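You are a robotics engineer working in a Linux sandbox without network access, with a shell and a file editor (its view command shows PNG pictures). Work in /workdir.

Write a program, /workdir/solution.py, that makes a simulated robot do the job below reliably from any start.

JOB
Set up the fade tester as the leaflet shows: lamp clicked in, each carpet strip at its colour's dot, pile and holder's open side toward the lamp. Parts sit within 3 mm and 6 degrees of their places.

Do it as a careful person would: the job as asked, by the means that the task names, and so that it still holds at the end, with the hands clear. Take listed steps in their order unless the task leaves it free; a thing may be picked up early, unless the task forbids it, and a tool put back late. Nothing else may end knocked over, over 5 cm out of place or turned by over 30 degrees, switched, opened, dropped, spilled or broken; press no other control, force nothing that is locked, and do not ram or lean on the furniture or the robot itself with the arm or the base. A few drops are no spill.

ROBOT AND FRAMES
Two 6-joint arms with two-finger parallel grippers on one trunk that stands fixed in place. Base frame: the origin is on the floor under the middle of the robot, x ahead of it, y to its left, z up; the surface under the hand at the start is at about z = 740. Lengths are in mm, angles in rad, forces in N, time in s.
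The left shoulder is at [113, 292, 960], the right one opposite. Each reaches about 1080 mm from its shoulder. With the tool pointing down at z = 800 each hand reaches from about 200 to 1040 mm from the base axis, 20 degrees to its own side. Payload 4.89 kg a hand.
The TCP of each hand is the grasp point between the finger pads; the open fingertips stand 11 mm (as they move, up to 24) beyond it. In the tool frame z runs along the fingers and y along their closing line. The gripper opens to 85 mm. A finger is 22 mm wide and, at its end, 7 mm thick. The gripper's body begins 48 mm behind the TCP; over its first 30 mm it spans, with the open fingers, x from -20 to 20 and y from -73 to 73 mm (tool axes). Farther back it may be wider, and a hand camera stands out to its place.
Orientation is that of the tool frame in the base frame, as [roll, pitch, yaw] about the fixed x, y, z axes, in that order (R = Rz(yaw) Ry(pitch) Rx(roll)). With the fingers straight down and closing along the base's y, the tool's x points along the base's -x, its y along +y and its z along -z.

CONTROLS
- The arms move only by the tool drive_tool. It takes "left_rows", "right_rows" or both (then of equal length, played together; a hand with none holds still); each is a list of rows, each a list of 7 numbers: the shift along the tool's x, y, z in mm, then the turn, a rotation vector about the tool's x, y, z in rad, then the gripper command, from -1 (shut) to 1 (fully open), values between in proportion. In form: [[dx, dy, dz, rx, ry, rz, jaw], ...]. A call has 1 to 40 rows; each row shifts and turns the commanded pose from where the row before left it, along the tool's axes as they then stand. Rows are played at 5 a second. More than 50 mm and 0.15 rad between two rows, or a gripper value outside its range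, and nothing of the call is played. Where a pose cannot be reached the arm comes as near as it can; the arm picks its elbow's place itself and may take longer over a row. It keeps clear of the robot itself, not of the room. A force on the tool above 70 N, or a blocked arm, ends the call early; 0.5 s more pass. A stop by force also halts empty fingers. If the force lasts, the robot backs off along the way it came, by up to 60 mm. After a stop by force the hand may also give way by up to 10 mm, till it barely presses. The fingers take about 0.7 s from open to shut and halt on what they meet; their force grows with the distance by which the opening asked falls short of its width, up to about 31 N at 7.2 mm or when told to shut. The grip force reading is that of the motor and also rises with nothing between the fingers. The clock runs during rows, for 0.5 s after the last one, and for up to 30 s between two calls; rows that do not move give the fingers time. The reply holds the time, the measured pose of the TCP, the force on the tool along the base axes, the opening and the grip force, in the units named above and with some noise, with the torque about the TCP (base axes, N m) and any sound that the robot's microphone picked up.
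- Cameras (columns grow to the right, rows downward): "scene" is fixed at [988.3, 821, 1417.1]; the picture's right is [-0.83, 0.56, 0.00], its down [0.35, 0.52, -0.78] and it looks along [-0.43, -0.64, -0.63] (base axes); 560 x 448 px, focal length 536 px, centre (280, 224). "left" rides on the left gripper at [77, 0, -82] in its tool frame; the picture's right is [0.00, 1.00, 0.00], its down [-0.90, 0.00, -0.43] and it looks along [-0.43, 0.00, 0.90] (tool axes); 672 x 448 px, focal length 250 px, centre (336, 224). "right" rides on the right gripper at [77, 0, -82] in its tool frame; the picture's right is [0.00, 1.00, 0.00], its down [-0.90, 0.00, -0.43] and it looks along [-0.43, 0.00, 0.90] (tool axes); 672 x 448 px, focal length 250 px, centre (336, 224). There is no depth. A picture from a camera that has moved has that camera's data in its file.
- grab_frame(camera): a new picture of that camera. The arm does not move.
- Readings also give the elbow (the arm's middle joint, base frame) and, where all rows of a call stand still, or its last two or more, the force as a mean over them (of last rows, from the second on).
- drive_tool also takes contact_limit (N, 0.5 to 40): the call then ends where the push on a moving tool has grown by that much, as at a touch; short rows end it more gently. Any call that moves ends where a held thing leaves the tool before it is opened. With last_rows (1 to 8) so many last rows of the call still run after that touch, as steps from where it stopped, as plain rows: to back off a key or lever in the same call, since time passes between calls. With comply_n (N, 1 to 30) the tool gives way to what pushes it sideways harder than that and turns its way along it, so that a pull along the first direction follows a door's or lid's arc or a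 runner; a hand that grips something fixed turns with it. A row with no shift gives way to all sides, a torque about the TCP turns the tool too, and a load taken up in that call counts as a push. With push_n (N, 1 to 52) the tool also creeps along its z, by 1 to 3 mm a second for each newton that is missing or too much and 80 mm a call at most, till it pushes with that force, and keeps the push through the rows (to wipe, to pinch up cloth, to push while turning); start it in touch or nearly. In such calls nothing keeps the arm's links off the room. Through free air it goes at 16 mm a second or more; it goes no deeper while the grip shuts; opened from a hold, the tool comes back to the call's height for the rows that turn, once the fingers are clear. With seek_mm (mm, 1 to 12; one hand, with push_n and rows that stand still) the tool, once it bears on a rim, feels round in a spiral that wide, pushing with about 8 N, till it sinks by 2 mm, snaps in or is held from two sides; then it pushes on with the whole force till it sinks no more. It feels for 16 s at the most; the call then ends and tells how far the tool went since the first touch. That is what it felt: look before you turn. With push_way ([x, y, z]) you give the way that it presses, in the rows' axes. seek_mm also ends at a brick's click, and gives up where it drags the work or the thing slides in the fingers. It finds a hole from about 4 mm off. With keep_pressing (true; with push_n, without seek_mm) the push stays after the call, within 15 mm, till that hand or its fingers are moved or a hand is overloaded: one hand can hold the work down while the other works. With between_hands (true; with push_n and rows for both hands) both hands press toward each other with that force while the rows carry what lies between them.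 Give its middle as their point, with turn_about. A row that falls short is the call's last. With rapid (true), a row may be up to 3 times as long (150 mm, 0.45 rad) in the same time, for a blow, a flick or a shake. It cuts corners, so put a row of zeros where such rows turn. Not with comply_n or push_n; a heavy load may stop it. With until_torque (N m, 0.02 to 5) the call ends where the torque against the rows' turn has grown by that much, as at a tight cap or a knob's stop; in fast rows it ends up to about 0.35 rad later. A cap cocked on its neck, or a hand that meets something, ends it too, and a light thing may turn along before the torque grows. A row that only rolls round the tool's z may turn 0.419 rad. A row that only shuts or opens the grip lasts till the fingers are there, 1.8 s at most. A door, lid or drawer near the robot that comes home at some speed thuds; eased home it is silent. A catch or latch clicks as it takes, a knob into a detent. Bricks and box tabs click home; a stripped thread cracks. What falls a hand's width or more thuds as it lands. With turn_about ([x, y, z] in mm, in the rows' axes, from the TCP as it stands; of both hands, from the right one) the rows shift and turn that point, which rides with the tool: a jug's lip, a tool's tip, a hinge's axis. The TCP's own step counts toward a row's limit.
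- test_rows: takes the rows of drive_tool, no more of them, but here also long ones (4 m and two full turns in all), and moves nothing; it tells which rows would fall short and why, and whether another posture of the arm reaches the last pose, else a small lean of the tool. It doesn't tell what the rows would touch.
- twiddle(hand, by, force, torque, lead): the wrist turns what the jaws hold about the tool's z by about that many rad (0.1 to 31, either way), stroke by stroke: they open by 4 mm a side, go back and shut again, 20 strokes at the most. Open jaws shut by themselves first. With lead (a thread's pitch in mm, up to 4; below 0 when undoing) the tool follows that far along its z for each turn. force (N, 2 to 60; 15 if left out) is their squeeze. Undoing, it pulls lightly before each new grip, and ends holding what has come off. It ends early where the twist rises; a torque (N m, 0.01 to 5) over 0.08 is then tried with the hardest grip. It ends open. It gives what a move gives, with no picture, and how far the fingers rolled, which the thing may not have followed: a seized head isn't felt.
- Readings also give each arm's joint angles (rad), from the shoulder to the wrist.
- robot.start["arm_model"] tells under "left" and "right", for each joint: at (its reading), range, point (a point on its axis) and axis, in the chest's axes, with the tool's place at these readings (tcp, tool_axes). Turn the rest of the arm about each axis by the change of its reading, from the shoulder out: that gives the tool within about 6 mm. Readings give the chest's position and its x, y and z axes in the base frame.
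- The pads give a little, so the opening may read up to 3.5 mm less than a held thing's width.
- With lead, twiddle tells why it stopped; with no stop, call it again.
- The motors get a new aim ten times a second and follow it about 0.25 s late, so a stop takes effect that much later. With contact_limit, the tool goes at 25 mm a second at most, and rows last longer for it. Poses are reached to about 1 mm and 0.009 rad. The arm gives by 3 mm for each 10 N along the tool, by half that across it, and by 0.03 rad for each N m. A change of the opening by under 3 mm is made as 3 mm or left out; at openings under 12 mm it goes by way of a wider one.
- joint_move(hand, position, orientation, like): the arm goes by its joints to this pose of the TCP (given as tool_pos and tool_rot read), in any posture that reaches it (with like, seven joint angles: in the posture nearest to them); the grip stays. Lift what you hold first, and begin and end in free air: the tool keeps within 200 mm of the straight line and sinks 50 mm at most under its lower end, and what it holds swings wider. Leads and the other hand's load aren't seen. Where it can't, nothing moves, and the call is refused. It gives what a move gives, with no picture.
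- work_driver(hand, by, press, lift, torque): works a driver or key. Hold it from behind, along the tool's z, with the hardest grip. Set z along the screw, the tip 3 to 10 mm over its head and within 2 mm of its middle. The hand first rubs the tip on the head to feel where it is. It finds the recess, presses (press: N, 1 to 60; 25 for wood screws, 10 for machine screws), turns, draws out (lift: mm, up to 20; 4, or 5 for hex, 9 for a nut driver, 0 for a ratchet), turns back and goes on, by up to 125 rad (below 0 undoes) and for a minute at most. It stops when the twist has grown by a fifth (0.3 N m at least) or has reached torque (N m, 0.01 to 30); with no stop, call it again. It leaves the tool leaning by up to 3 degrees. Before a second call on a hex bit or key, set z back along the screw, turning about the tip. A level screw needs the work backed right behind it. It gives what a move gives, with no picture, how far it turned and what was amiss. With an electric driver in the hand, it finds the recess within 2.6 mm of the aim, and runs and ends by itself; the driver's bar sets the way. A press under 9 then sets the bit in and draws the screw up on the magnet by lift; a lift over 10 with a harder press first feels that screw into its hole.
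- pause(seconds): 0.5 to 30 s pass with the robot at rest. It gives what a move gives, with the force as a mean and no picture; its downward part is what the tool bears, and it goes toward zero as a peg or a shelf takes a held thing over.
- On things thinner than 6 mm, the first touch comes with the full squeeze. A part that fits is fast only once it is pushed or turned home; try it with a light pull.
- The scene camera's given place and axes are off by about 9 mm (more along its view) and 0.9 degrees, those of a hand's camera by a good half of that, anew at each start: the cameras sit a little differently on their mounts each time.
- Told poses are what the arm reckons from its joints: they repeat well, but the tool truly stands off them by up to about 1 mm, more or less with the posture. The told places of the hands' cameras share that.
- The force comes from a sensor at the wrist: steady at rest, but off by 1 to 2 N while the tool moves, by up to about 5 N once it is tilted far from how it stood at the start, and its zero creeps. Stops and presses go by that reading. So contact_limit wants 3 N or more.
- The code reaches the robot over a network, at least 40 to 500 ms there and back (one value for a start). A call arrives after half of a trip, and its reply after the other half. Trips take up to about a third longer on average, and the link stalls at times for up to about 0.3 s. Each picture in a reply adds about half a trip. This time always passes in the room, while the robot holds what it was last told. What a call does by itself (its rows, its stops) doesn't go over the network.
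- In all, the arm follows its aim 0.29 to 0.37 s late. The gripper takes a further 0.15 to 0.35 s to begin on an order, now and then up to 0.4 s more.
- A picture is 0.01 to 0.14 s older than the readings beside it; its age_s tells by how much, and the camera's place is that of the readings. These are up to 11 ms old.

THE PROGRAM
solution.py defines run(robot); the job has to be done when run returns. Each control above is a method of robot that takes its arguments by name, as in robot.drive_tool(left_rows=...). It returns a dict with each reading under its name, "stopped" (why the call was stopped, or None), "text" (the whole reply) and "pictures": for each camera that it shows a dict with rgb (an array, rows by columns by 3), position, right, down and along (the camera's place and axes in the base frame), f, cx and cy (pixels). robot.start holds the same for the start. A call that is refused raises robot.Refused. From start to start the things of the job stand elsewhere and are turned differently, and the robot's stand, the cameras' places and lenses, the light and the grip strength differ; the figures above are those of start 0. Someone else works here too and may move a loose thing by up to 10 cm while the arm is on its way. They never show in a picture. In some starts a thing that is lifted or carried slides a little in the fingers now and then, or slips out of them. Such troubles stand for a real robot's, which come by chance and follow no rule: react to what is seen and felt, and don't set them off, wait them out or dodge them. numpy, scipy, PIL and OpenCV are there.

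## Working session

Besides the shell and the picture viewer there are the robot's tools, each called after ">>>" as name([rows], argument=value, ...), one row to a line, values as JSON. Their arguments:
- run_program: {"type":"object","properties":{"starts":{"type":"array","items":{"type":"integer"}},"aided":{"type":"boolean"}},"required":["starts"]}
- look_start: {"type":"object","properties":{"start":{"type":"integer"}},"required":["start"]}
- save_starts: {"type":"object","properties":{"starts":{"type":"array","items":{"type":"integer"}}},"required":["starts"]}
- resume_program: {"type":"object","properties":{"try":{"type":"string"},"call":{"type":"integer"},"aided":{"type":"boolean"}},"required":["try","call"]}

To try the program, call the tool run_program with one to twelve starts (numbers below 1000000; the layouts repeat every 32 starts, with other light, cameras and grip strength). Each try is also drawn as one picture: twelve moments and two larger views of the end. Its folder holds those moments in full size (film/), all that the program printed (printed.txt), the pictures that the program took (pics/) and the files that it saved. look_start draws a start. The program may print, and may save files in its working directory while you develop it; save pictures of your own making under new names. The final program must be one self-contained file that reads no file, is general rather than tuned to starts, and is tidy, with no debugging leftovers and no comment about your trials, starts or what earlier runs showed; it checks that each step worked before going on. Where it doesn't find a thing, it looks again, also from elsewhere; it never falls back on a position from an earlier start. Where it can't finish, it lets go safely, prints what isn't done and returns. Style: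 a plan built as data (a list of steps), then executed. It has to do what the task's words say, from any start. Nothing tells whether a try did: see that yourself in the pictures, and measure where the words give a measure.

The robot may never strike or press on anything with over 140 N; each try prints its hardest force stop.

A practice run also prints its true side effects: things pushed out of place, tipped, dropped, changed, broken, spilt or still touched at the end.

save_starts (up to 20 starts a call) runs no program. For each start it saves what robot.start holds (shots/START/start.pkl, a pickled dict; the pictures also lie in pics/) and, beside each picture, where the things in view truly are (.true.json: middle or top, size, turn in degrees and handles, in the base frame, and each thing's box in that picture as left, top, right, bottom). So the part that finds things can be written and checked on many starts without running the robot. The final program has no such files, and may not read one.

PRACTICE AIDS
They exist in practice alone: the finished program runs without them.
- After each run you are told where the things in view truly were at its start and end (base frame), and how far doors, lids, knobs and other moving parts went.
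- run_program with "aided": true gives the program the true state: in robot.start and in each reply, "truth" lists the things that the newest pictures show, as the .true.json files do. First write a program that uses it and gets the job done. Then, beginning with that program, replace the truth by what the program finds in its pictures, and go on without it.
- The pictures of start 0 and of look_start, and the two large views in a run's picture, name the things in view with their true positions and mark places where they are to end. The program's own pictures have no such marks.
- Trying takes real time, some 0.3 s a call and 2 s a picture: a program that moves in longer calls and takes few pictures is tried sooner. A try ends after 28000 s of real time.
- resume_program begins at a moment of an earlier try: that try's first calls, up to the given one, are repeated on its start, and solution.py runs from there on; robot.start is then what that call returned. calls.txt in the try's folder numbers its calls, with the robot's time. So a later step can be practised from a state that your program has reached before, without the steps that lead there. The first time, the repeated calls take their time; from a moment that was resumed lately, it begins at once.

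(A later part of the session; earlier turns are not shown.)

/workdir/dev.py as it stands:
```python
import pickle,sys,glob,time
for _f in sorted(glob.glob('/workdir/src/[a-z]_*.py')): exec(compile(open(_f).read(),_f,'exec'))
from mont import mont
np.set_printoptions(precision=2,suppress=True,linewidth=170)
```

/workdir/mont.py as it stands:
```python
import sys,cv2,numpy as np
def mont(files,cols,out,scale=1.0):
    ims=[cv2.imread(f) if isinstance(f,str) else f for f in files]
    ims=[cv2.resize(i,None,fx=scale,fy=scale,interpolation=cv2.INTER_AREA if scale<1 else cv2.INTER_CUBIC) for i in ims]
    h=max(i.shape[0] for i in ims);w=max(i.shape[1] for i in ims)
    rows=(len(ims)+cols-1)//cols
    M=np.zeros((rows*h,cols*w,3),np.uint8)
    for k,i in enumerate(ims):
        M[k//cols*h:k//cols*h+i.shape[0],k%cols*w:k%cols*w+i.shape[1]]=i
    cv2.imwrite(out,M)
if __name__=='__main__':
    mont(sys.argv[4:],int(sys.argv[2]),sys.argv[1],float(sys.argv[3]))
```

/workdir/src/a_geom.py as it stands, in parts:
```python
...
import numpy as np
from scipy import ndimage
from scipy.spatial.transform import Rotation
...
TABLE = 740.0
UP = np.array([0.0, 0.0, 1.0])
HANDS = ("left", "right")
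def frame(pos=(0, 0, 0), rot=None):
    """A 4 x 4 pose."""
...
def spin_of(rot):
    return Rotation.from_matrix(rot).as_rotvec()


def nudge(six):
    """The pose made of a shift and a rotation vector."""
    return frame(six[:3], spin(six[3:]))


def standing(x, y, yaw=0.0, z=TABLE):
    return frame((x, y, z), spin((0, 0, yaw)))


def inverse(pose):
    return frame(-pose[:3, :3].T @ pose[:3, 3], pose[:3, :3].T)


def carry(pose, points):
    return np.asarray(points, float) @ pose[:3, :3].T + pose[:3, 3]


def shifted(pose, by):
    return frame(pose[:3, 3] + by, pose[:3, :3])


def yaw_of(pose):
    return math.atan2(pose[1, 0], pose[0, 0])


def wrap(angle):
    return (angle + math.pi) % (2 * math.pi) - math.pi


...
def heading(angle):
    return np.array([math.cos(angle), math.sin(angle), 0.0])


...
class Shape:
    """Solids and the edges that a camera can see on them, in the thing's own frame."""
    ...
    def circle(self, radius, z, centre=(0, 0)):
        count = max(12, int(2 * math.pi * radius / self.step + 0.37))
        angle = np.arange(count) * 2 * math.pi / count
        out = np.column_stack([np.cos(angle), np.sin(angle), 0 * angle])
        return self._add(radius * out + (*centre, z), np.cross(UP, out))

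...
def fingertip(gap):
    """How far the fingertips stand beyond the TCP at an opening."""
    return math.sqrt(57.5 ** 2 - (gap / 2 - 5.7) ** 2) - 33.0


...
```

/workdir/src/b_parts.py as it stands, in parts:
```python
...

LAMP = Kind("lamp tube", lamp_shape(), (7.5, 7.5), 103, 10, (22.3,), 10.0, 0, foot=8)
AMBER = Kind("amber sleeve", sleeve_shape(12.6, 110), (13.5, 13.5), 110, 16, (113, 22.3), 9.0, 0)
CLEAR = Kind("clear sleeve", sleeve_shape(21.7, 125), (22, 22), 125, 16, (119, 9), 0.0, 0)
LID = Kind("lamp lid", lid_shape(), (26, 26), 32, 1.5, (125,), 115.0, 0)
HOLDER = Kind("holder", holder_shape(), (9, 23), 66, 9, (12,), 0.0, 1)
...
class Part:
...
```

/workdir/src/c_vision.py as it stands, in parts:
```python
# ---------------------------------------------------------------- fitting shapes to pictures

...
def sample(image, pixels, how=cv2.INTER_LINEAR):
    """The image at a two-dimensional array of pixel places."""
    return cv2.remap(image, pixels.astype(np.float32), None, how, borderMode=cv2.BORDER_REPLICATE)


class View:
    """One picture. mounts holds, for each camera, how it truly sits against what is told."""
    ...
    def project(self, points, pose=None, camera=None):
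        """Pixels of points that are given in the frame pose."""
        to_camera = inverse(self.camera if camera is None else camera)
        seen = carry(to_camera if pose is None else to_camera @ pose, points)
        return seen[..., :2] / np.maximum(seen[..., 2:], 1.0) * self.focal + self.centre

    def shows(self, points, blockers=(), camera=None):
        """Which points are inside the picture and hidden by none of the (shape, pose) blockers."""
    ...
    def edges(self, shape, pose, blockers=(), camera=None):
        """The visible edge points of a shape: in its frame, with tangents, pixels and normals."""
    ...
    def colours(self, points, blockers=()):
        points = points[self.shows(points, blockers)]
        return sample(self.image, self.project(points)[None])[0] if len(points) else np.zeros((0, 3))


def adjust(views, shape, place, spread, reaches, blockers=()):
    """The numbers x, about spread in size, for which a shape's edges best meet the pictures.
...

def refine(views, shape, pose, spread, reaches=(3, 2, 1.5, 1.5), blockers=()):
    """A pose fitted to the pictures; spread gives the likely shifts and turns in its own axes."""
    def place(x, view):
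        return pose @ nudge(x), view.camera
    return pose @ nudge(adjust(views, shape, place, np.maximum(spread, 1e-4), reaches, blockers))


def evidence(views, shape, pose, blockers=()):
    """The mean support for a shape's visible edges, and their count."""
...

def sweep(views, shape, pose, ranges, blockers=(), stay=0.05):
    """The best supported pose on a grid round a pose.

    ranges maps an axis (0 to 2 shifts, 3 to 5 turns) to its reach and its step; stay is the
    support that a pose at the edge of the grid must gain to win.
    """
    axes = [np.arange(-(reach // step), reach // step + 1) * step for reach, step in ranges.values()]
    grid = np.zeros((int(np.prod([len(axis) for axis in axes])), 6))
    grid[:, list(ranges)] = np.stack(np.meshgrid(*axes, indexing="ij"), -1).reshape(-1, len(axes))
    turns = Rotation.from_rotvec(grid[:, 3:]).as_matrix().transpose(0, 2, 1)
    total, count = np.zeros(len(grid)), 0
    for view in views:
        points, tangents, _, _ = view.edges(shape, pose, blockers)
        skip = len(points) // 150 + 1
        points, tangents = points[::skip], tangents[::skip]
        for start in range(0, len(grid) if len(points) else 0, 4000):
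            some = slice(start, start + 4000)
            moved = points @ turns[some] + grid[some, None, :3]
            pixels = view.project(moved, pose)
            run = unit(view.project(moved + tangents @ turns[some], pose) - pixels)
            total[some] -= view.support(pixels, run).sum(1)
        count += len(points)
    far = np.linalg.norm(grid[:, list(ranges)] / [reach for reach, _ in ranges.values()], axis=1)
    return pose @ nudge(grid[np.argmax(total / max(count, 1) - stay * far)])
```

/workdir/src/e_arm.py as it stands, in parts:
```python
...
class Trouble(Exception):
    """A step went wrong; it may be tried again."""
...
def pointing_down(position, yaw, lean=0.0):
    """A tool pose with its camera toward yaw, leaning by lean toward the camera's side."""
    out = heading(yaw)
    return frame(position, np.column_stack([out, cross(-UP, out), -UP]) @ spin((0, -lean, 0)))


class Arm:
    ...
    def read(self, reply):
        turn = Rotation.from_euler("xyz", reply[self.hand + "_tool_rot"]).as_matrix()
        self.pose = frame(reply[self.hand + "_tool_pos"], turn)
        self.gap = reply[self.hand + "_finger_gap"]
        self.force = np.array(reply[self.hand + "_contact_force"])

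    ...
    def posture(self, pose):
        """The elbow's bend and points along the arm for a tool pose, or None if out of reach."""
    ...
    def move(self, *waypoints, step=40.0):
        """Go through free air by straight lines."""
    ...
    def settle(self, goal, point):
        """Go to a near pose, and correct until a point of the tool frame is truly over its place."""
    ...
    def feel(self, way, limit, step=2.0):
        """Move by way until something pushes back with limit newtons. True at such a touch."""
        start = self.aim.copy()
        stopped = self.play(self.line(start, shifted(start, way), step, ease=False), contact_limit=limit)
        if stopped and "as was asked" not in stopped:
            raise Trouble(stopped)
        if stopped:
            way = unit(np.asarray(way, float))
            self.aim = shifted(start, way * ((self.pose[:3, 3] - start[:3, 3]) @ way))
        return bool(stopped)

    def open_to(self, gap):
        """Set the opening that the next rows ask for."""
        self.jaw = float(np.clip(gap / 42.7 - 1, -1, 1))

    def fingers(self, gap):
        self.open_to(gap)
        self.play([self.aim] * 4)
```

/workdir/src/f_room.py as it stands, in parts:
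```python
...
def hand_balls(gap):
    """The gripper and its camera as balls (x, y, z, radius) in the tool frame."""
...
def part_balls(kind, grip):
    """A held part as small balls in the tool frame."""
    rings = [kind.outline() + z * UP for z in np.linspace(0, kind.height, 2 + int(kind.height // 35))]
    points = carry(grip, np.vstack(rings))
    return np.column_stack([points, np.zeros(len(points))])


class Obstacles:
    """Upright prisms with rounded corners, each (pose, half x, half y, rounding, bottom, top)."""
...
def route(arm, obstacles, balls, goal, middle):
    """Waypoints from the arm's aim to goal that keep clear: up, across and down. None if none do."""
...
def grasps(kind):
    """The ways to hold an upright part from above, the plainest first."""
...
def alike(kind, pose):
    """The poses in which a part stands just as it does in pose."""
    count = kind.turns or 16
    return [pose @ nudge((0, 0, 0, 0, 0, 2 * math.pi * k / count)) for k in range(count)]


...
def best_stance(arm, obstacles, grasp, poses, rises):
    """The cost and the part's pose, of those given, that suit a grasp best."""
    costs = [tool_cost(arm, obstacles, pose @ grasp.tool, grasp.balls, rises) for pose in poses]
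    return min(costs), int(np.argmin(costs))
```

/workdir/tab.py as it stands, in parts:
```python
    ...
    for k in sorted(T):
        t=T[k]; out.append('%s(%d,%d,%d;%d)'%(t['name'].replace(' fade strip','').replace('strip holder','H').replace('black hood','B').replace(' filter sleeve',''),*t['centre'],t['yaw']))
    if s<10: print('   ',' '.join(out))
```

```bash
cd /workdir && df -h . | tail -1 && python3 - <<'E'
import re
p='src/c_vision.py';s=open(p).read()
s=s.replace('''def refine(views, shape, pose, spread, reaches=(3, 2, 1.5, 1.5), blockers=()):
    """A pose fitted to the pictures; spread gives the likely shifts and turns in its own axes."""
    def place(x, view):
        return pose @ nudge(x), view.camera
    return pose @ nudge(adjust(views, shape, place, np.maximum(spread, 1e-4), reaches, blockers))
''','''def refine(views, shape, pose, spread, blockers=(), about=None, reaches=(3, 2, 1.5, 1.5)):
    """A pose fitted to the pictures.

    spread gives the likely shifts and turns, in the frame about or else in the shape's own.
    """
    about = pose if about is None else about
    local = inverse(about) @ pose

    def place(x, view):
        return about @ nudge(x) @ local, view.camera
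    return about @ nudge(adjust(views, shape, place, np.maximum(spread, 1e-4), reaches, blockers)) @ local
''')
s=s.replace("def sweep(views, shape, pose, ranges, blockers=(), stay=0.05):","def sweep(views, shape, pose, ranges, blockers=(), about=None, stay=0.05):")
s=s.replace('''    axes = [np.arange(-(reach''','''    about = pose if about is None else about
    local = inverse(about) @ pose
    axes = [np.arange(-(reach''')
s=s.replace("points, tangents = points[::skip], tangents[::skip]","points, tangents = carry(local, points[::skip]), tangents[::skip] @ local[:3, :3].T")
s=s.replace("pixels = view.project(moved, pose)","pixels = view.project(moved, about)").replace("tangents @ turns[some], pose)","tangents @ turns[some], about)")
s=s.replace("return pose @ nudge(grid[np.argmax(total / max(count, 1) - stay * far)])","return about @ nudge(grid[np.argmax(total / max(count, 1) - stay * far)]) @ local")
open(p,'w').write(s)
E
cat > src/d_search.py <<'E'
# ---------------------------------------------------------------- finding things

class Plan:
    """A square map of the table, onto which pictures are laid at a chosen height."""

    def __init__(self, middle, reach, cell):
        self.cell = cell
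        steps = np.arange(-reach, reach, cell)
        self.xy = np.stack(np.meshgrid(middle[0] + steps, middle[1] + steps), -1)

    def lay(self, view, z):
        """The picture as if all in it lay at the height z, and where that is not hidden."""
        points = np.dstack([self.xy, np.full(self.xy.shape[:2], z)])
        coarse = points[2::5, 2::5]
        shown = view.shows(coarse.reshape(-1, 3)).reshape(coarse.shape[:2]).astype(np.uint8)
        shown = cv2.resize(cv2.erode(shown, np.ones((3, 3), np.uint8)), points.shape[:2])
        return sample(view.image, view.project(points)), shown > 0


def chroma(colours):
    return np.ptp(colours, axis=-1) / (colours.max(-1) + 25)


def hue(colours):
    """The hue of the mean of some colours, in degrees."""
    red, green, blue = np.reshape(colours, (-1, 3)).mean(0)
    return math.degrees(math.atan2(math.sqrt(3) * (green - blue), 2 * red - green - blue))


def name_hues(hues):
    """Different colour names for up to four hues."""
    misses = [[abs(wrap(math.radians(value - known))) for known in HUES.values()] for value in hues]
    return [list(HUES)[k] for k in linear_sum_assignment(np.square(misses))[1]]


def spot_tester(view, middle, reach):
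    """The likeliest dark disc with a pale hub and four coloured dots: its score and pose."""
    plan = Plan(middle, reach, 2.5)
    image, shown = plan.lay(view, DECK)
    light = np.where(shown, np.log(image.mean(2) + 10), 4.0).astype(np.float32)
    tint = (chroma(image) * shown).astype(np.float32)
    x, y = np.meshgrid(*[np.arange(-46, 47) * plan.cell] * 2)

    def mean(values, inner, outer, centres=((0, 0),)):
        spans = [np.hypot(x - centre[0], y - centre[1]) for centre in centres]
        mask = sum((span >= inner) & (span < outer) for span in spans)
        return cv2.filter2D(values, -1, (mask / mask.sum()).astype(np.float32))

    disc = mean(light, 0, 13) - mean(light, 30, 50) + 0.7 * (mean(light, 104, 114) - mean(light, 80, 97))
    disc = 0.3 * np.minimum(disc, 1.2) - mean(tint, 30, 97)
    found = []
    for yaw in np.radians(np.arange(0, 90, 5)):
        score = disc + mean(tint, 0, 8, [DOT_RADIUS * heading(yaw + k * math.pi / 2) for k in range(4)])
        found.append((float(score.max()), standing(*plan.xy.reshape(-1, 2)[score.argmax()], yaw, DECK)))
    return max(found, key=lambda entry: entry[0])


def calibrate(views, tester, reaches):
    """Fit one camera's seat on its hand, and the tester's pose, to several pictures of it."""
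    mounts, name = views[0].mounts, views[0].name
    mount = mounts[name]

    def moved(x):
        return tester @ standing(x[6], x[7], x[8], 0)

    def place(x, view):
        return moved(x), view.told @ mount @ nudge(x[:6])
    x = adjust(views, TESTER, place, (5, 5, 10, 0.01, 0.01, 0.01, 10, 10, 0.05), reaches)
    mounts[name] = mount @ nudge(x[:6])
    return moved(x)


def first_calibration(views, middle):
    """Calibrate from nothing but a rough place of the tester."""
    mounts, name = views[0].mounts, views[0].name
    mounts[name] = np.eye(4)
    poses = []
    for view in views:
        pose = spot_tester(view, middle, 190)[1]
        pose = sweep([view], TESTER, pose, {0: (14, 2), 1: (14, 2), 2: (21, 3), 5: (0.04, 0.04)}, stay=0)
        poses.append(refine([view], TESTER, pose, (5, 5, 5, 0.02, 0.02, 0.05), reaches=(5, 4, 3, 2)))
    rows = np.vstack([np.hstack([view.told[:3, :3], -np.eye(3)[:, :2]]) for view in views])
    wanted = np.concatenate([DECK * UP - pose[:3, 3] for pose in poses])
    *shift, x, y = np.linalg.lstsq(rows, wanted, rcond=None)[0]
    mounts[name] = frame(shift)
    return calibrate(views, standing(x, y, yaw_of(poses[0]), DECK), (5, 4, 3, 2, 1.5))


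def dot_colours(views, tester):
    """The colour name of the dot at each of the four slots."""
    hues = []
    for slot in range(4):
        dot = Shape(3).circle(4, 0, (DOT_RADIUS + 3) * heading(slot * math.pi / 2)[:2]).points
        hues.append(hue(np.vstack([view.colours(carry(tester, dot), [(TESTER, shifted(tester, -UP))])
                                   for view in views])))
    return name_hues(hues)


E
sed -i 's/^from scipy import ndimage/from scipy.optimize import linear_sum_assignment/' src/a_geom.py
cat > src/h_job.py <<'E'
# ---------------------------------------------------------------- the job

STANDING_SPREAD = (3, 3, 0.7, 0, 0, 0.1)
PROBES = [(0, 0)] + [(radius * math.cos(angle), radius * math.sin(angle))
                     for radius, count in ((1.2, 6), (2.4, 10))
                     for angle in np.arange(count) * (math.pi + 2 * math.pi / count)]
SURVEY = {"right": [(-40, -170), (-230, -140), (-220, 50), (110, -90)],
          "left": [(130, 40), (130, 210), (0, 240), (-150, 200)]}


class Job:
    def __init__(self, robot):
        self.robot = robot
        self.arms = {hand: Arm(robot, hand, self.take_reply) for hand in HANDS}
        self.mounts = {name: np.eye(4) for name in robot.start["pictures"]}
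        self.tester = self.leaflet = self.stand = None
        self.parts, self.rack, self.dots = [], [], []
        self.working = None
        self.heard = ""

    # ------------------------------------------------------------ senses

    def take_reply(self, reply):
        for arm in self.arms.values():
            arm.read(reply)
        self.heard += "".join(line for line in reply["text"].splitlines() if "sound" in line or "heard" in line)

    def look(self, arm):
        picture = self.robot.grab_frame(camera=arm.hand)["pictures"][arm.hand]
        return View(arm.hand, picture, self.mounts, arm.pose, arm.gap)

    def blockers(self, *without):
        """The things that may stand in a camera's way."""
        found = [(part.kind.shape, part.pose) for part in self.parts if part not in without]
        return found + [(LEAFLET, self.leaflet)] * (self.leaflet is not None)

    # ------------------------------------------------------------ getting about

    def obstacles(self, arm, *without):
        solids = [(self.tester, 0, 0, 104, -60, 0), (self.tester, 0, 0, 80, 0, 12)]
        solids += [(pose, 29, 32, 0, -8, 16) for pose in self.rack]
        if self.stand is not None:
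            solids += [(self.stand, 30, 30, 0, 0, 5), (self.stand, 0, 0, 11, 0, 21)]
        if self.leaflet is not None:
            solids.append((self.leaflet @ frame((0, 153, 0)), 204, 156, 0, -12, 3))
        for part in self.parts:
            kind = part.kind
            if part in without:
                continue
            if kind is LID:
                solids += [(part.pose, 0, 0, 26, 0, 19), (part.pose, 0, 0, 10, 0, 32)]
            elif kind.round:
                solids.append((part.pose, 0, 0, kind.half[0], 0, kind.height))
            else:
                solids.append((part.pose, *kind.half, 0, 0, kind.height))
        other = self.other(arm)
        pose = self.rest(other)
        balls = hand_balls(85)
        balls = balls[balls[:, 3] > 12]
        links = [(*point, 60) for point in other.posture(pose)[1]]
        return Obstacles(solids, np.vstack([np.column_stack([carry(pose, balls[:, :3]), balls[:, 3]]), links]))

    def other(self, arm):
        return next(each for each in self.arms.values() if each is not arm)

    def rest(self, arm):
        """Where an arm waits: drawn in, and high enough to be clear of all on the table."""
        side = math.copysign(1, arm.base[1])
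        y = side * min(430.0, max(350.0, side * self.tester[1, 3] + 330))
        y = max(y, -370.0)
        return pointing_down((arm.base[0] + 320, y, 1070), math.pi)

    def use(self, arm):
        """Clear the other arm out of the way."""
        if self.working is not arm:
            self.park(self.other(arm))
            self.working = arm

    def park(self, arm):
        goal = self.rest(arm)
        if np.allclose(arm.aim, goal, atol=3):
            return
        if self.parts:
            self.travel(arm, goal)
        else:
            arm.move(shifted(arm.aim, max(0.0, goal[2, 3] - arm.aim[2, 3]) * UP), goal)

    def travel(self, arm, goal):
        balls = hand_balls(arm.gap if arm.held else max(arm.gap, 42.7 * (arm.jaw + 1)))
        if arm.held:
            balls = np.vstack([balls, part_balls(arm.held.kind, arm.grip)])
        way = route(arm, self.obstacles(arm, arm.held), balls, goal, self.tester[:3, 3])
        if way is None:
            raise Trouble(f"no free way for the {arm.hand} arm")
        arm.move(*[pose for before, pose in zip([arm.aim] + way, way) if not np.allclose(before, pose)] or [goal])

    # ------------------------------------------------------------ looking round

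    def look_round(self):
        """Find the tester, calibrate both hand cameras on it, and find every part."""
        start = [View(name, picture, self.mounts) for name, picture in self.robot.start["pictures"].items()]
        self.tester = max((spot_tester(view, (650, 0), 520) for view in start), key=lambda found: found[0])[1]
        views = []
        for hand in ("left", "right"):
            arm = self.arms[hand]
            self.use(arm)
            middle = self.tester[:3, 3] * (1, 1, 0)
            back = math.atan2(*(arm.base - middle)[1::-1])
            arm.move(pointing_down(middle + 1050 * UP, back + 1.3))
            near = []
            for turn, lean in ((1.3, 0), (0, 0.3), (-1.3, 0)):
                arm.move(pointing_down(middle + 60 * lean * heading(back) + 910 * UP, back + turn, lean))
                near.append(self.look(arm))
            arm.move(pointing_down(middle + 1050 * UP, math.pi))
            far = []
            for x, y in SURVEY[hand]:
                arm.move(pointing_down(middle + (x, y, 1050), math.pi, 0.25 * (x > 100)))
                far.append(self.look(arm))
            tester = calibrate(near + far, first_calibration(near, middle), (3, 2, 1.5, 1.5))
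            if evidence(near, TESTER, tester)[0] < 0.35:
                raise Trouble("the tester is not where it seemed to be")
            self.tester, self.dots = tester, dot_colours(near, tester)
            views += near + far
        self.find_all(views)

    def sight_tester(self, view, *without):
        """Take the tester's pose afresh from a picture; what sits on it goes along."""
        blockers = self.blockers(*without)
        pose = sweep([view], TESTER, self.tester, {0: (5, 1), 1: (5, 1), 2: (1, 1)}, blockers)
        pose = refine([view], TESTER, pose, (2, 2, 0.7, 0, 0, 0.004), blockers)
        if evidence([view], TESTER, pose, blockers)[0] < 0.25:
            raise Trouble("the tester is not in its place")
        for part in self.parts:
            if part.seated:
                part.pose = pose @ inverse(self.tester) @ part.pose
        self.tester = pose

    def sight_standing(self, view, part):
        """Fit a standing part near where it was last seen. True if it is there."""
        kind, blockers = part.kind, self.blockers(part)
        ranges = {0: (5, 0.7), 1: (5, 0.7)} if kind.round else {0: (5, 1), 1: (5, 1), 5: (0.16, 0.04)}
        pose = sweep([view], kind.shape, part.pose, ranges, blockers)
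        pose = refine([view], kind.shape, pose, STANDING_SPREAD, blockers)
        if evidence([view], kind.shape, pose, blockers)[0] < 0.2:
            return False
        part.pose = pose
        return True

    def sight_held(self, arm, view):
        """Measure how the held part sits in the fingers."""
        part, about = arm.held, arm.pose @ frame((0, 0, fingertip(arm.gap) - 9))
        pose = refine([view], part.kind.shape, arm.pose @ arm.grip, (0.7, 0.5, 0.5, 0.004, 0.006, 0.01), about=about)
        part.pose, arm.grip = pose, inverse(arm.pose) @ pose

    # ------------------------------------------------------------ choosing

    def seat(self, kind, slot):
        """A part's pose on the tester, in the tester's frame."""
        if slot is None:
            return frame(kind.seat * UP)
        yaw = slot * math.pi / 2
        return standing(*(SLOT_RADIUS * heading(yaw))[:2], yaw, kind.seat)

    def choose(self, part, pose, slots):
        """The cheapest way to take a part from a pose to one of the slots, or None."""
        kind, best = part.kind, (math.inf,)
        seats = [(slot, seat) for slot in slots for seat in alike(kind, self.seat(kind, slot))]
        sources = alike(kind, pose)
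        for arm in self.arms.values():
            obstacles = self.obstacles(arm, part)
            for grasp in grasps(kind):
                cost = grasp.cost + (arm is not self.working)
                if cost >= min(best[0], 12):
                    break
                taking, source = best_stance(arm, obstacles, grasp, sources, (0, 20, 45))
                if cost + taking >= best[0]:
                    continue
                putting, seat = best_stance(arm, obstacles, grasp, [self.tester @ seat for _, seat in seats],
                                            (0, 20, kind.gates[0] - kind.seat + 28))
                if cost + taking + putting < best[0]:
                    best = (cost + taking + putting, arm, grasp, sources[source], *seats[seat])
        return best if len(best) > 1 else None

    # ------------------------------------------------------------ taking and putting

    def take(self, arm, part, grasp):
        """Grip a standing part and lift it clear."""
        self.use(arm)
        arm.open_to(grasp.opening)
        self.travel(arm, shifted(part.pose @ grasp.tool, 45 * UP))
        if not self.sight_standing(self.look(arm), part):
            raise Trouble(f"the {part.name} is not where it was")
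        goal = part.pose @ grasp.tool
        arm.settle(shifted(goal, (part.kind.hold + 14) * UP), (0, 0, 10))
        if arm.feel(-(part.kind.hold + 14) * UP, 5, step=5):
            raise Trouble(f"the fingers met something at the {part.name}")
        arm.fingers(0)
        if not -5 < arm.gap - grasp.width < 2:
            raise Trouble(f"the fingers missed the {part.name}")
        grip = inverse(arm.pose) @ part.pose
        grip[1, 3] = inverse(grasp.tool)[1, 3]
        arm.held, arm.grip = part, grip
        arm.move(shifted(arm.aim, 40 * UP), step=12)

    def aim_for(self, view, part, slot, seat):
        """The pose in which the part has to go down, from what it goes into or onto."""
        target = self.tester @ seat
        below = {STRIP: HOLDER, HOOD: STRIP, LID: CLEAR}.get(part.kind)
        support = next((each for each in self.parts if each.kind is below and each.seated and each.slot == slot), None)
        if support is None:
            return target
        blockers = self.blockers(support) + [(TESTER, shifted(self.tester, -UP))]
        support.pose = refine([view], below.shape, support.pose, (1, 1, 0.3, 0.005, 0.005, 0.02), blockers)
        top = carry(support.pose, below.height * UP)
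        turn = 0.0 if part.kind.round else wrap(2 * (yaw_of(support.pose) - yaw_of(target))) / 2
        return standing(top[0], top[1], yaw_of(target) + turn, target[2, 3])

    def put(self, arm, slot, seat):
        """Bring the held part to its seat, through each of its gates."""
        part, kind = arm.held, arm.held.kind

        def raised(target, height):
            return shifted(target, (height - kind.seat) * UP) @ inverse(arm.grip)

        def height():
            return (arm.pose @ arm.grip)[2, 3] - self.tester[2, 3]

        self.travel(arm, raised(self.tester @ seat, kind.gates[0] + 28))
        for gate, then in zip(kind.gates, [gate + 12 for gate in kind.gates[1:]] + [kind.seat - 4]):
            view = self.look(arm)
            self.sight_held(arm, view)
            self.sight_tester(view)
            target = self.aim_for(view, part, slot, seat)
            for x, y in PROBES:
                arm.settle(raised(shifted(target, (x, y, 0)), gate + 4), arm.grip[:3, 3])
                touched = arm.feel((max(then, gate - 5) - height()) * UP, 4, step=1.5)
                if not touched:
                    touched = arm.feel((then - height()) * UP, 6, step=3 if gate - then > 25 else 1.5)
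                if not touched or height() < gate - 4:
                    break
                arm.move(shifted(arm.aim, 4 * UP))
            else:
                raise Trouble(f"the {part.name} does not go in")
        if kind is LAMP:
            arm.feel(-12 * UP, 25, step=0.7)
        part.pose, part.slot, part.seated = arm.pose @ arm.grip, slot, True
        arm.held = None
        arm.fingers(arm.gap + 12)
        arm.move(shifted(arm.aim, 45 * UP), step=15)
        view = self.look(arm)
        self.sight_tester(view)
        part.pose = refine([view], kind.shape, part.pose, (1, 1, 2, 0.005, 0.005, 0.02),
                           self.blockers(part) + [(TESTER, shifted(self.tester, -UP))])

    def fit(self, kind, colour=None):
        """Put one part of a kind in its place."""
        loose = [part for part in self.parts if part.kind is kind and not part.seated and part.colour == colour]
        taken = [part.slot for part in self.parts if part.kind is kind and part.seated]
        slots = [None] if kind.round else [slot for slot in range(4) if slot not in taken
                                           and colour in (None, self.dots[slot])]
        ways = [(way, part) for part in loose for way in [self.choose(part, part.pose, slots)] if way]
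        if not ways:
            raise Trouble(f"no way to take the {kind.name}")
        (_, arm, grasp, part_pose, slot, seat), part = min(ways, key=lambda entry: entry[0][0])
        part.pose = part_pose
        self.take(arm, part, grasp)
        self.put(arm, slot, seat)


PLAN = ([(kind, None) for kind in (LAMP, AMBER, CLEAR, LID)] + [(HOLDER, None)] * 4
        + [(STRIP, colour) for colour in HUES] + [(HOOD, None)] * 4)


def run(robot):
    job = Job(robot)
    job.look_round()
    for step in PLAN:
        job.fit(*step)
    for arm in job.arms.values():
        job.park(arm)
E
cat > devhooks.py <<'E'


# ================================================================ dev hooks
import pickle as _pk, time as _tm, traceback as _tb, functools as _ft
_LOG=open('log.txt','w');_REC=[];_JOB=[None];_CUR={'t':0}
np.set_printoptions(precision=2,suppress=True,linewidth=200)
def _log(*a): print('%6.1f'%_CUR['t'],*a,file=_LOG,flush=True)
def _six(p): return np.r_[p[:3,3],np.degrees(spin_of(p[:3,:3]))]
def _state(j):
    return dict(mounts={k:v.copy() for k,v in j.mounts.items()},tester=j.tester,leaflet=j.leaflet,stand=j.stand,dots=j.dots,rack=j.rack,
        parts=[(p.kind.name,p.pose.copy(),p.colour,p.slot,p.seated) for p in j.parts],
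        held={h:(j.parts.index(a.held),a.grip.copy()) for h,a in j.arms.items() if a.held})
_look=Job.look
def _look2(self,arm):
    import sys
    v=_look(self,arm);v.index=len(_REC)
    _REC.append(dict(hand=arm.hand,tool=arm.pose.copy(),gap=arm.gap,by=sys._getframe(1).f_code.co_name,state=_state(self),t=_CUR['t']));_log('look',v.index,arm.hand,_REC[-1]['by'])
    return v
Job.look=_look2
_tr=Job.take_reply
def _tr2(self,reply):
    _tr(self,reply);_CUR['t']=reply['time'];_CUR['n']=_CUR.get('n',0)+1
    if reply['stopped'] and 'as was asked' not in reply['stopped']:_log('   STOPPED',reply['stopped'])
    for l in reply['text'].splitlines():
        if not l.startswith(('time','left','right','chest','stopped')):_log('   TEXT',l)
Job.take_reply=_tr2
_feel=Arm.feel
def _feel2(self,way,limit,*a,**k):
    r=_feel(self,way,limit,*a,**k);j=_JOB[0]
    h=(inverse(j.tester)@self.pose@self.grip)[:3,3] if self.held else self.pose[:3,3]
    _log('   feel',np.round(way,1),limit,'touch' if r else 'free',h,'F',self.force,'gap',self.gap);return r
Arm.feel=_feel2
_ref=refine
def refine(views,shape,pose,spread,blockers=(),about=None,**k):
    import sys
    r=_ref(views,shape,pose,spread,blockers,about,**k);by=sys._getframe(1).f_code.co_name
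    if len(views)==1 and hasattr(views[0],'index') and by in Job.__dict__:
        a=pose if about is None else about;e=evidence(views,shape,r,blockers)
        _log('   fit',by,'d',_six(inverse(a)@r@inverse(pose)@a),'at',r[:3,3],'ev %.2f %d'%e)
        _REC[views[0].index].setdefault('fits',[]).append((by,views[0].edges(shape,r,blockers)[2]))
    return r
def _wrap(name):
    f=getattr(Job,name)
    @_ft.wraps(f)
    def g(self,*a,**k):
        d=lambda x:x.name if isinstance(x,(Kind,Part)) else x.hand if isinstance(x,Arm) else 'grasp(w%.0f c%.1f)'%(x.width,x.cost) if isinstance(x,Grasp) else x[:3,3] if isinstance(x,np.ndarray) and x.shape==(4,4) else '..' if isinstance(x,list) else x
        _log(name,*map(d,a))
        try:return f(self,*a,**k)
        except Trouble as e:_log('TROUBLE in',name,e);raise
    setattr(Job,name,g)
for _n in DEV_WRAP:
    if hasattr(Job,_n):_wrap(_n)
_init=Job.__init__
def _init2(self,robot):_JOB[0]=self;_init(self,robot)
Job.__init__=_init2
def _truth_all(self,views):
    K={'strip holder':HOLDER,'black hood':HOOD,'amber filter sleeve':AMBER,'clear filter sleeve':CLEAR,'lamp lid':LID,'lamp tube':LAMP}
    for t in self.robot.start['truth']:
        k=K.get(t['name'],STRIP);p=Part(k,standing(*t['centre'][:2],math.radians(t['yaw']+90),TABLE+k.foot),t['name'].split()[0] if k is STRIP else None);self.parts.append(p)
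        if k is STRIP:self.rack.append(p.pose.copy())
        if k is LAMP:self.stand=standing(*t['centre'][:2],math.radians(t['yaw']))
if not hasattr(Job,'find_all'):Job.find_all=_truth_all
_run=run
def run(robot):
    t0=_tm.process_time()
    try:_run(robot)
    except Exception:_tb.print_exc(file=_LOG);print('EXC',_tb.format_exc()[-300:])
    j=_JOB[0];_log('END cpu',_tm.process_time()-t0,'pics',len(_REC),'calls',_CUR.get('n'))
    _pk.dump(dict(rec=_REC,end=_state(j),start={k:v for k,v in robot.start.items() if k!='pictures'}),open('rec.pkl','wb'))
E
cat > build.sh <<'E'
#!/bin/bash
cd /workdir
cat src/[a-z]_*.py > solution.py
if [ "$1" != final ]; then echo "DEV_WRAP='fit take put look_round relocate recover stand_up find_again click_lamp inspect set_down'.split()" >> solution.py; cat devhooks.py >> solution.py; [ -n "$1" ] && cat $1 >> solution.py; fi
python3 -m py_compile solution.py
E
chmod +x build.sh; ./build.sh
cat > t9.py <<'E'
from dev import *
C=pickle.load(open('p_c.pkl','rb'))
for s,T in ((0,(632,73,0)),(1,(739,-28,0)),(2,(598,-200,45))):
    P=pickle.load(open(f'runs/006_start{s}/pics.pkl','rb'))
    for h in HANDS:
        M={h:np.eye(4)};vs=[View(c,r['pictures'][c],M,frame(*r['pose']),r['gap']) for c,r in P if c==h]
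        t0=time.time();near=[vs[i] for i in(6,7,8)];t=first_calibration(near,np.array(T[:2])+15);m1=M[h].copy();t=calibrate(near+vs[:4],t,(3,2,1.5,1.5))
        print(s,h,m1[:3,3],M[h][:3,3],spin_of(M[h][:3,:3])*100,t[:2,3],np.array([C[s,h][k] for k in 'cx cy cz rx ry rz x y'.split()]),evidence(near,TESTER,t),dot_colours(near,t),round(vs[0].floor,1),round(time.time()-t0,1))
E
python3 t9.py
```

```text
/dev/vda        252G  1.7G   80G   3% /
0 left [-50.16  -0.84   3.03] [-50.63  -0.99   3.15] [0.24 0.35 0.34] [652.8  119.48] [  0.72   2.21  14.96   0.54  -0.89  -0.09 633.66  75.41] (-0.012902279280663464, 2109) ['yellow', 'green', 'red', 'blue'] 1.8 1.2
0 right [ -2.6   -2.   -12.18] [ -2.72  -1.56 -12.28] [-0.05 -0.13  0.34] [631.87  73.04] [ -2.55  -1.71 -12.26  -0.11  -0.2    0.37 631.87  73.02] (0.5759681517585594, 2332) ['red', 'blue', 'green', 'yellow'] 1.5 1.1
1 left [-49.52  -5.81  -7.67] [-49.45  -5.53  -7.66] [ 0.68 -0.31  0.05] [760.4   10.85] [ -5.8   -3.71   1.12  -1.19   0.37   1.11 739.58 -30.6 ] (0.008342394116950239, 2191) ['green', 'yellow', 'red', 'blue'] 2.5 1.1
1 right [-1.68 -2.55  4.15] [-1.73 -1.99  4.04] [-0.68  0.16  0.36] [737.87 -31.95] [ -1.64  -2.11   4.17  -0.69   0.11   0.52 737.86 -31.98] (0.5833988514865441, 2484) ['red', 'blue', 'green', 'yellow'] 2.1 1.0
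2 left [3.98 2.51 2.71] [3.91 3.19 2.64] [-0.    0.5   0.98] [ 601.23 -193.47] [   3.9     3.21    2.24   -0.06    0.51    0.98  601.26 -193.46] (0.5570038092614784, 2367) ['blue', 'green', 'yellow', 'red'] 1.7 1.0
2 right [ 1.81  1.88 -2.85] [ 2.2   2.19 -3.03] [-0.22 -0.53 -0.47] [ 598.47 -195.51] [   2.07    2.05   -2.9    -0.27   -0.46   -0.53  598.44 -195.46] (0.5410775965363956, 2356) ['blue', 'green', 'yellow', 'red'] 1.6 1.0
```

```bash
cd /workdir && ls && cat build.sh && cat dev.py && wc -l src/*.py devhooks.py
```

```text
__pycache__
build.sh
dev.py
devhooks.py
ex1.py
ex2.py
ex3.py
layouts.pkl
lib0.py
mont.py
p_c.pkl
p_t.pkl
pics
runs
shots
solution.py
src
start0
t1.py
t2.py
t3.py
t4.py
t5.py
t6.py
t7.py
t8.py
t9.py
tab.py
view
#!/bin/bash
cd /workdir
cat src/[a-z]_*.py > solution.py
if [ "$1" != final ]; then echo "DEV_WRAP='fit take put look_round relocate recover stand_up find_again click_lamp inspect set_down'.split()" >> solution.py; cat devhooks.py >> solution.py; [ -n "$1" ] && cat $1 >> solution.py; fi
python3 -m py_compile solution.py
import pickle,sys,glob,time
for _f in sorted(glob.glob('/workdir/src/[a-z]_*.py')): exec(compile(open(_f).read(),_f,'exec'))
from mont import mont
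np.set_printoptions(precision=2,suppress=True,linewidth=170)
  179 src/a_geom.py
  125 src/b_parts.py
  177 src/c_vision.py
   98 src/d_search.py
  155 src/e_arm.py
  153 src/f_room.py
  280 src/h_job.py
   69 devhooks.py
 1236 total
```

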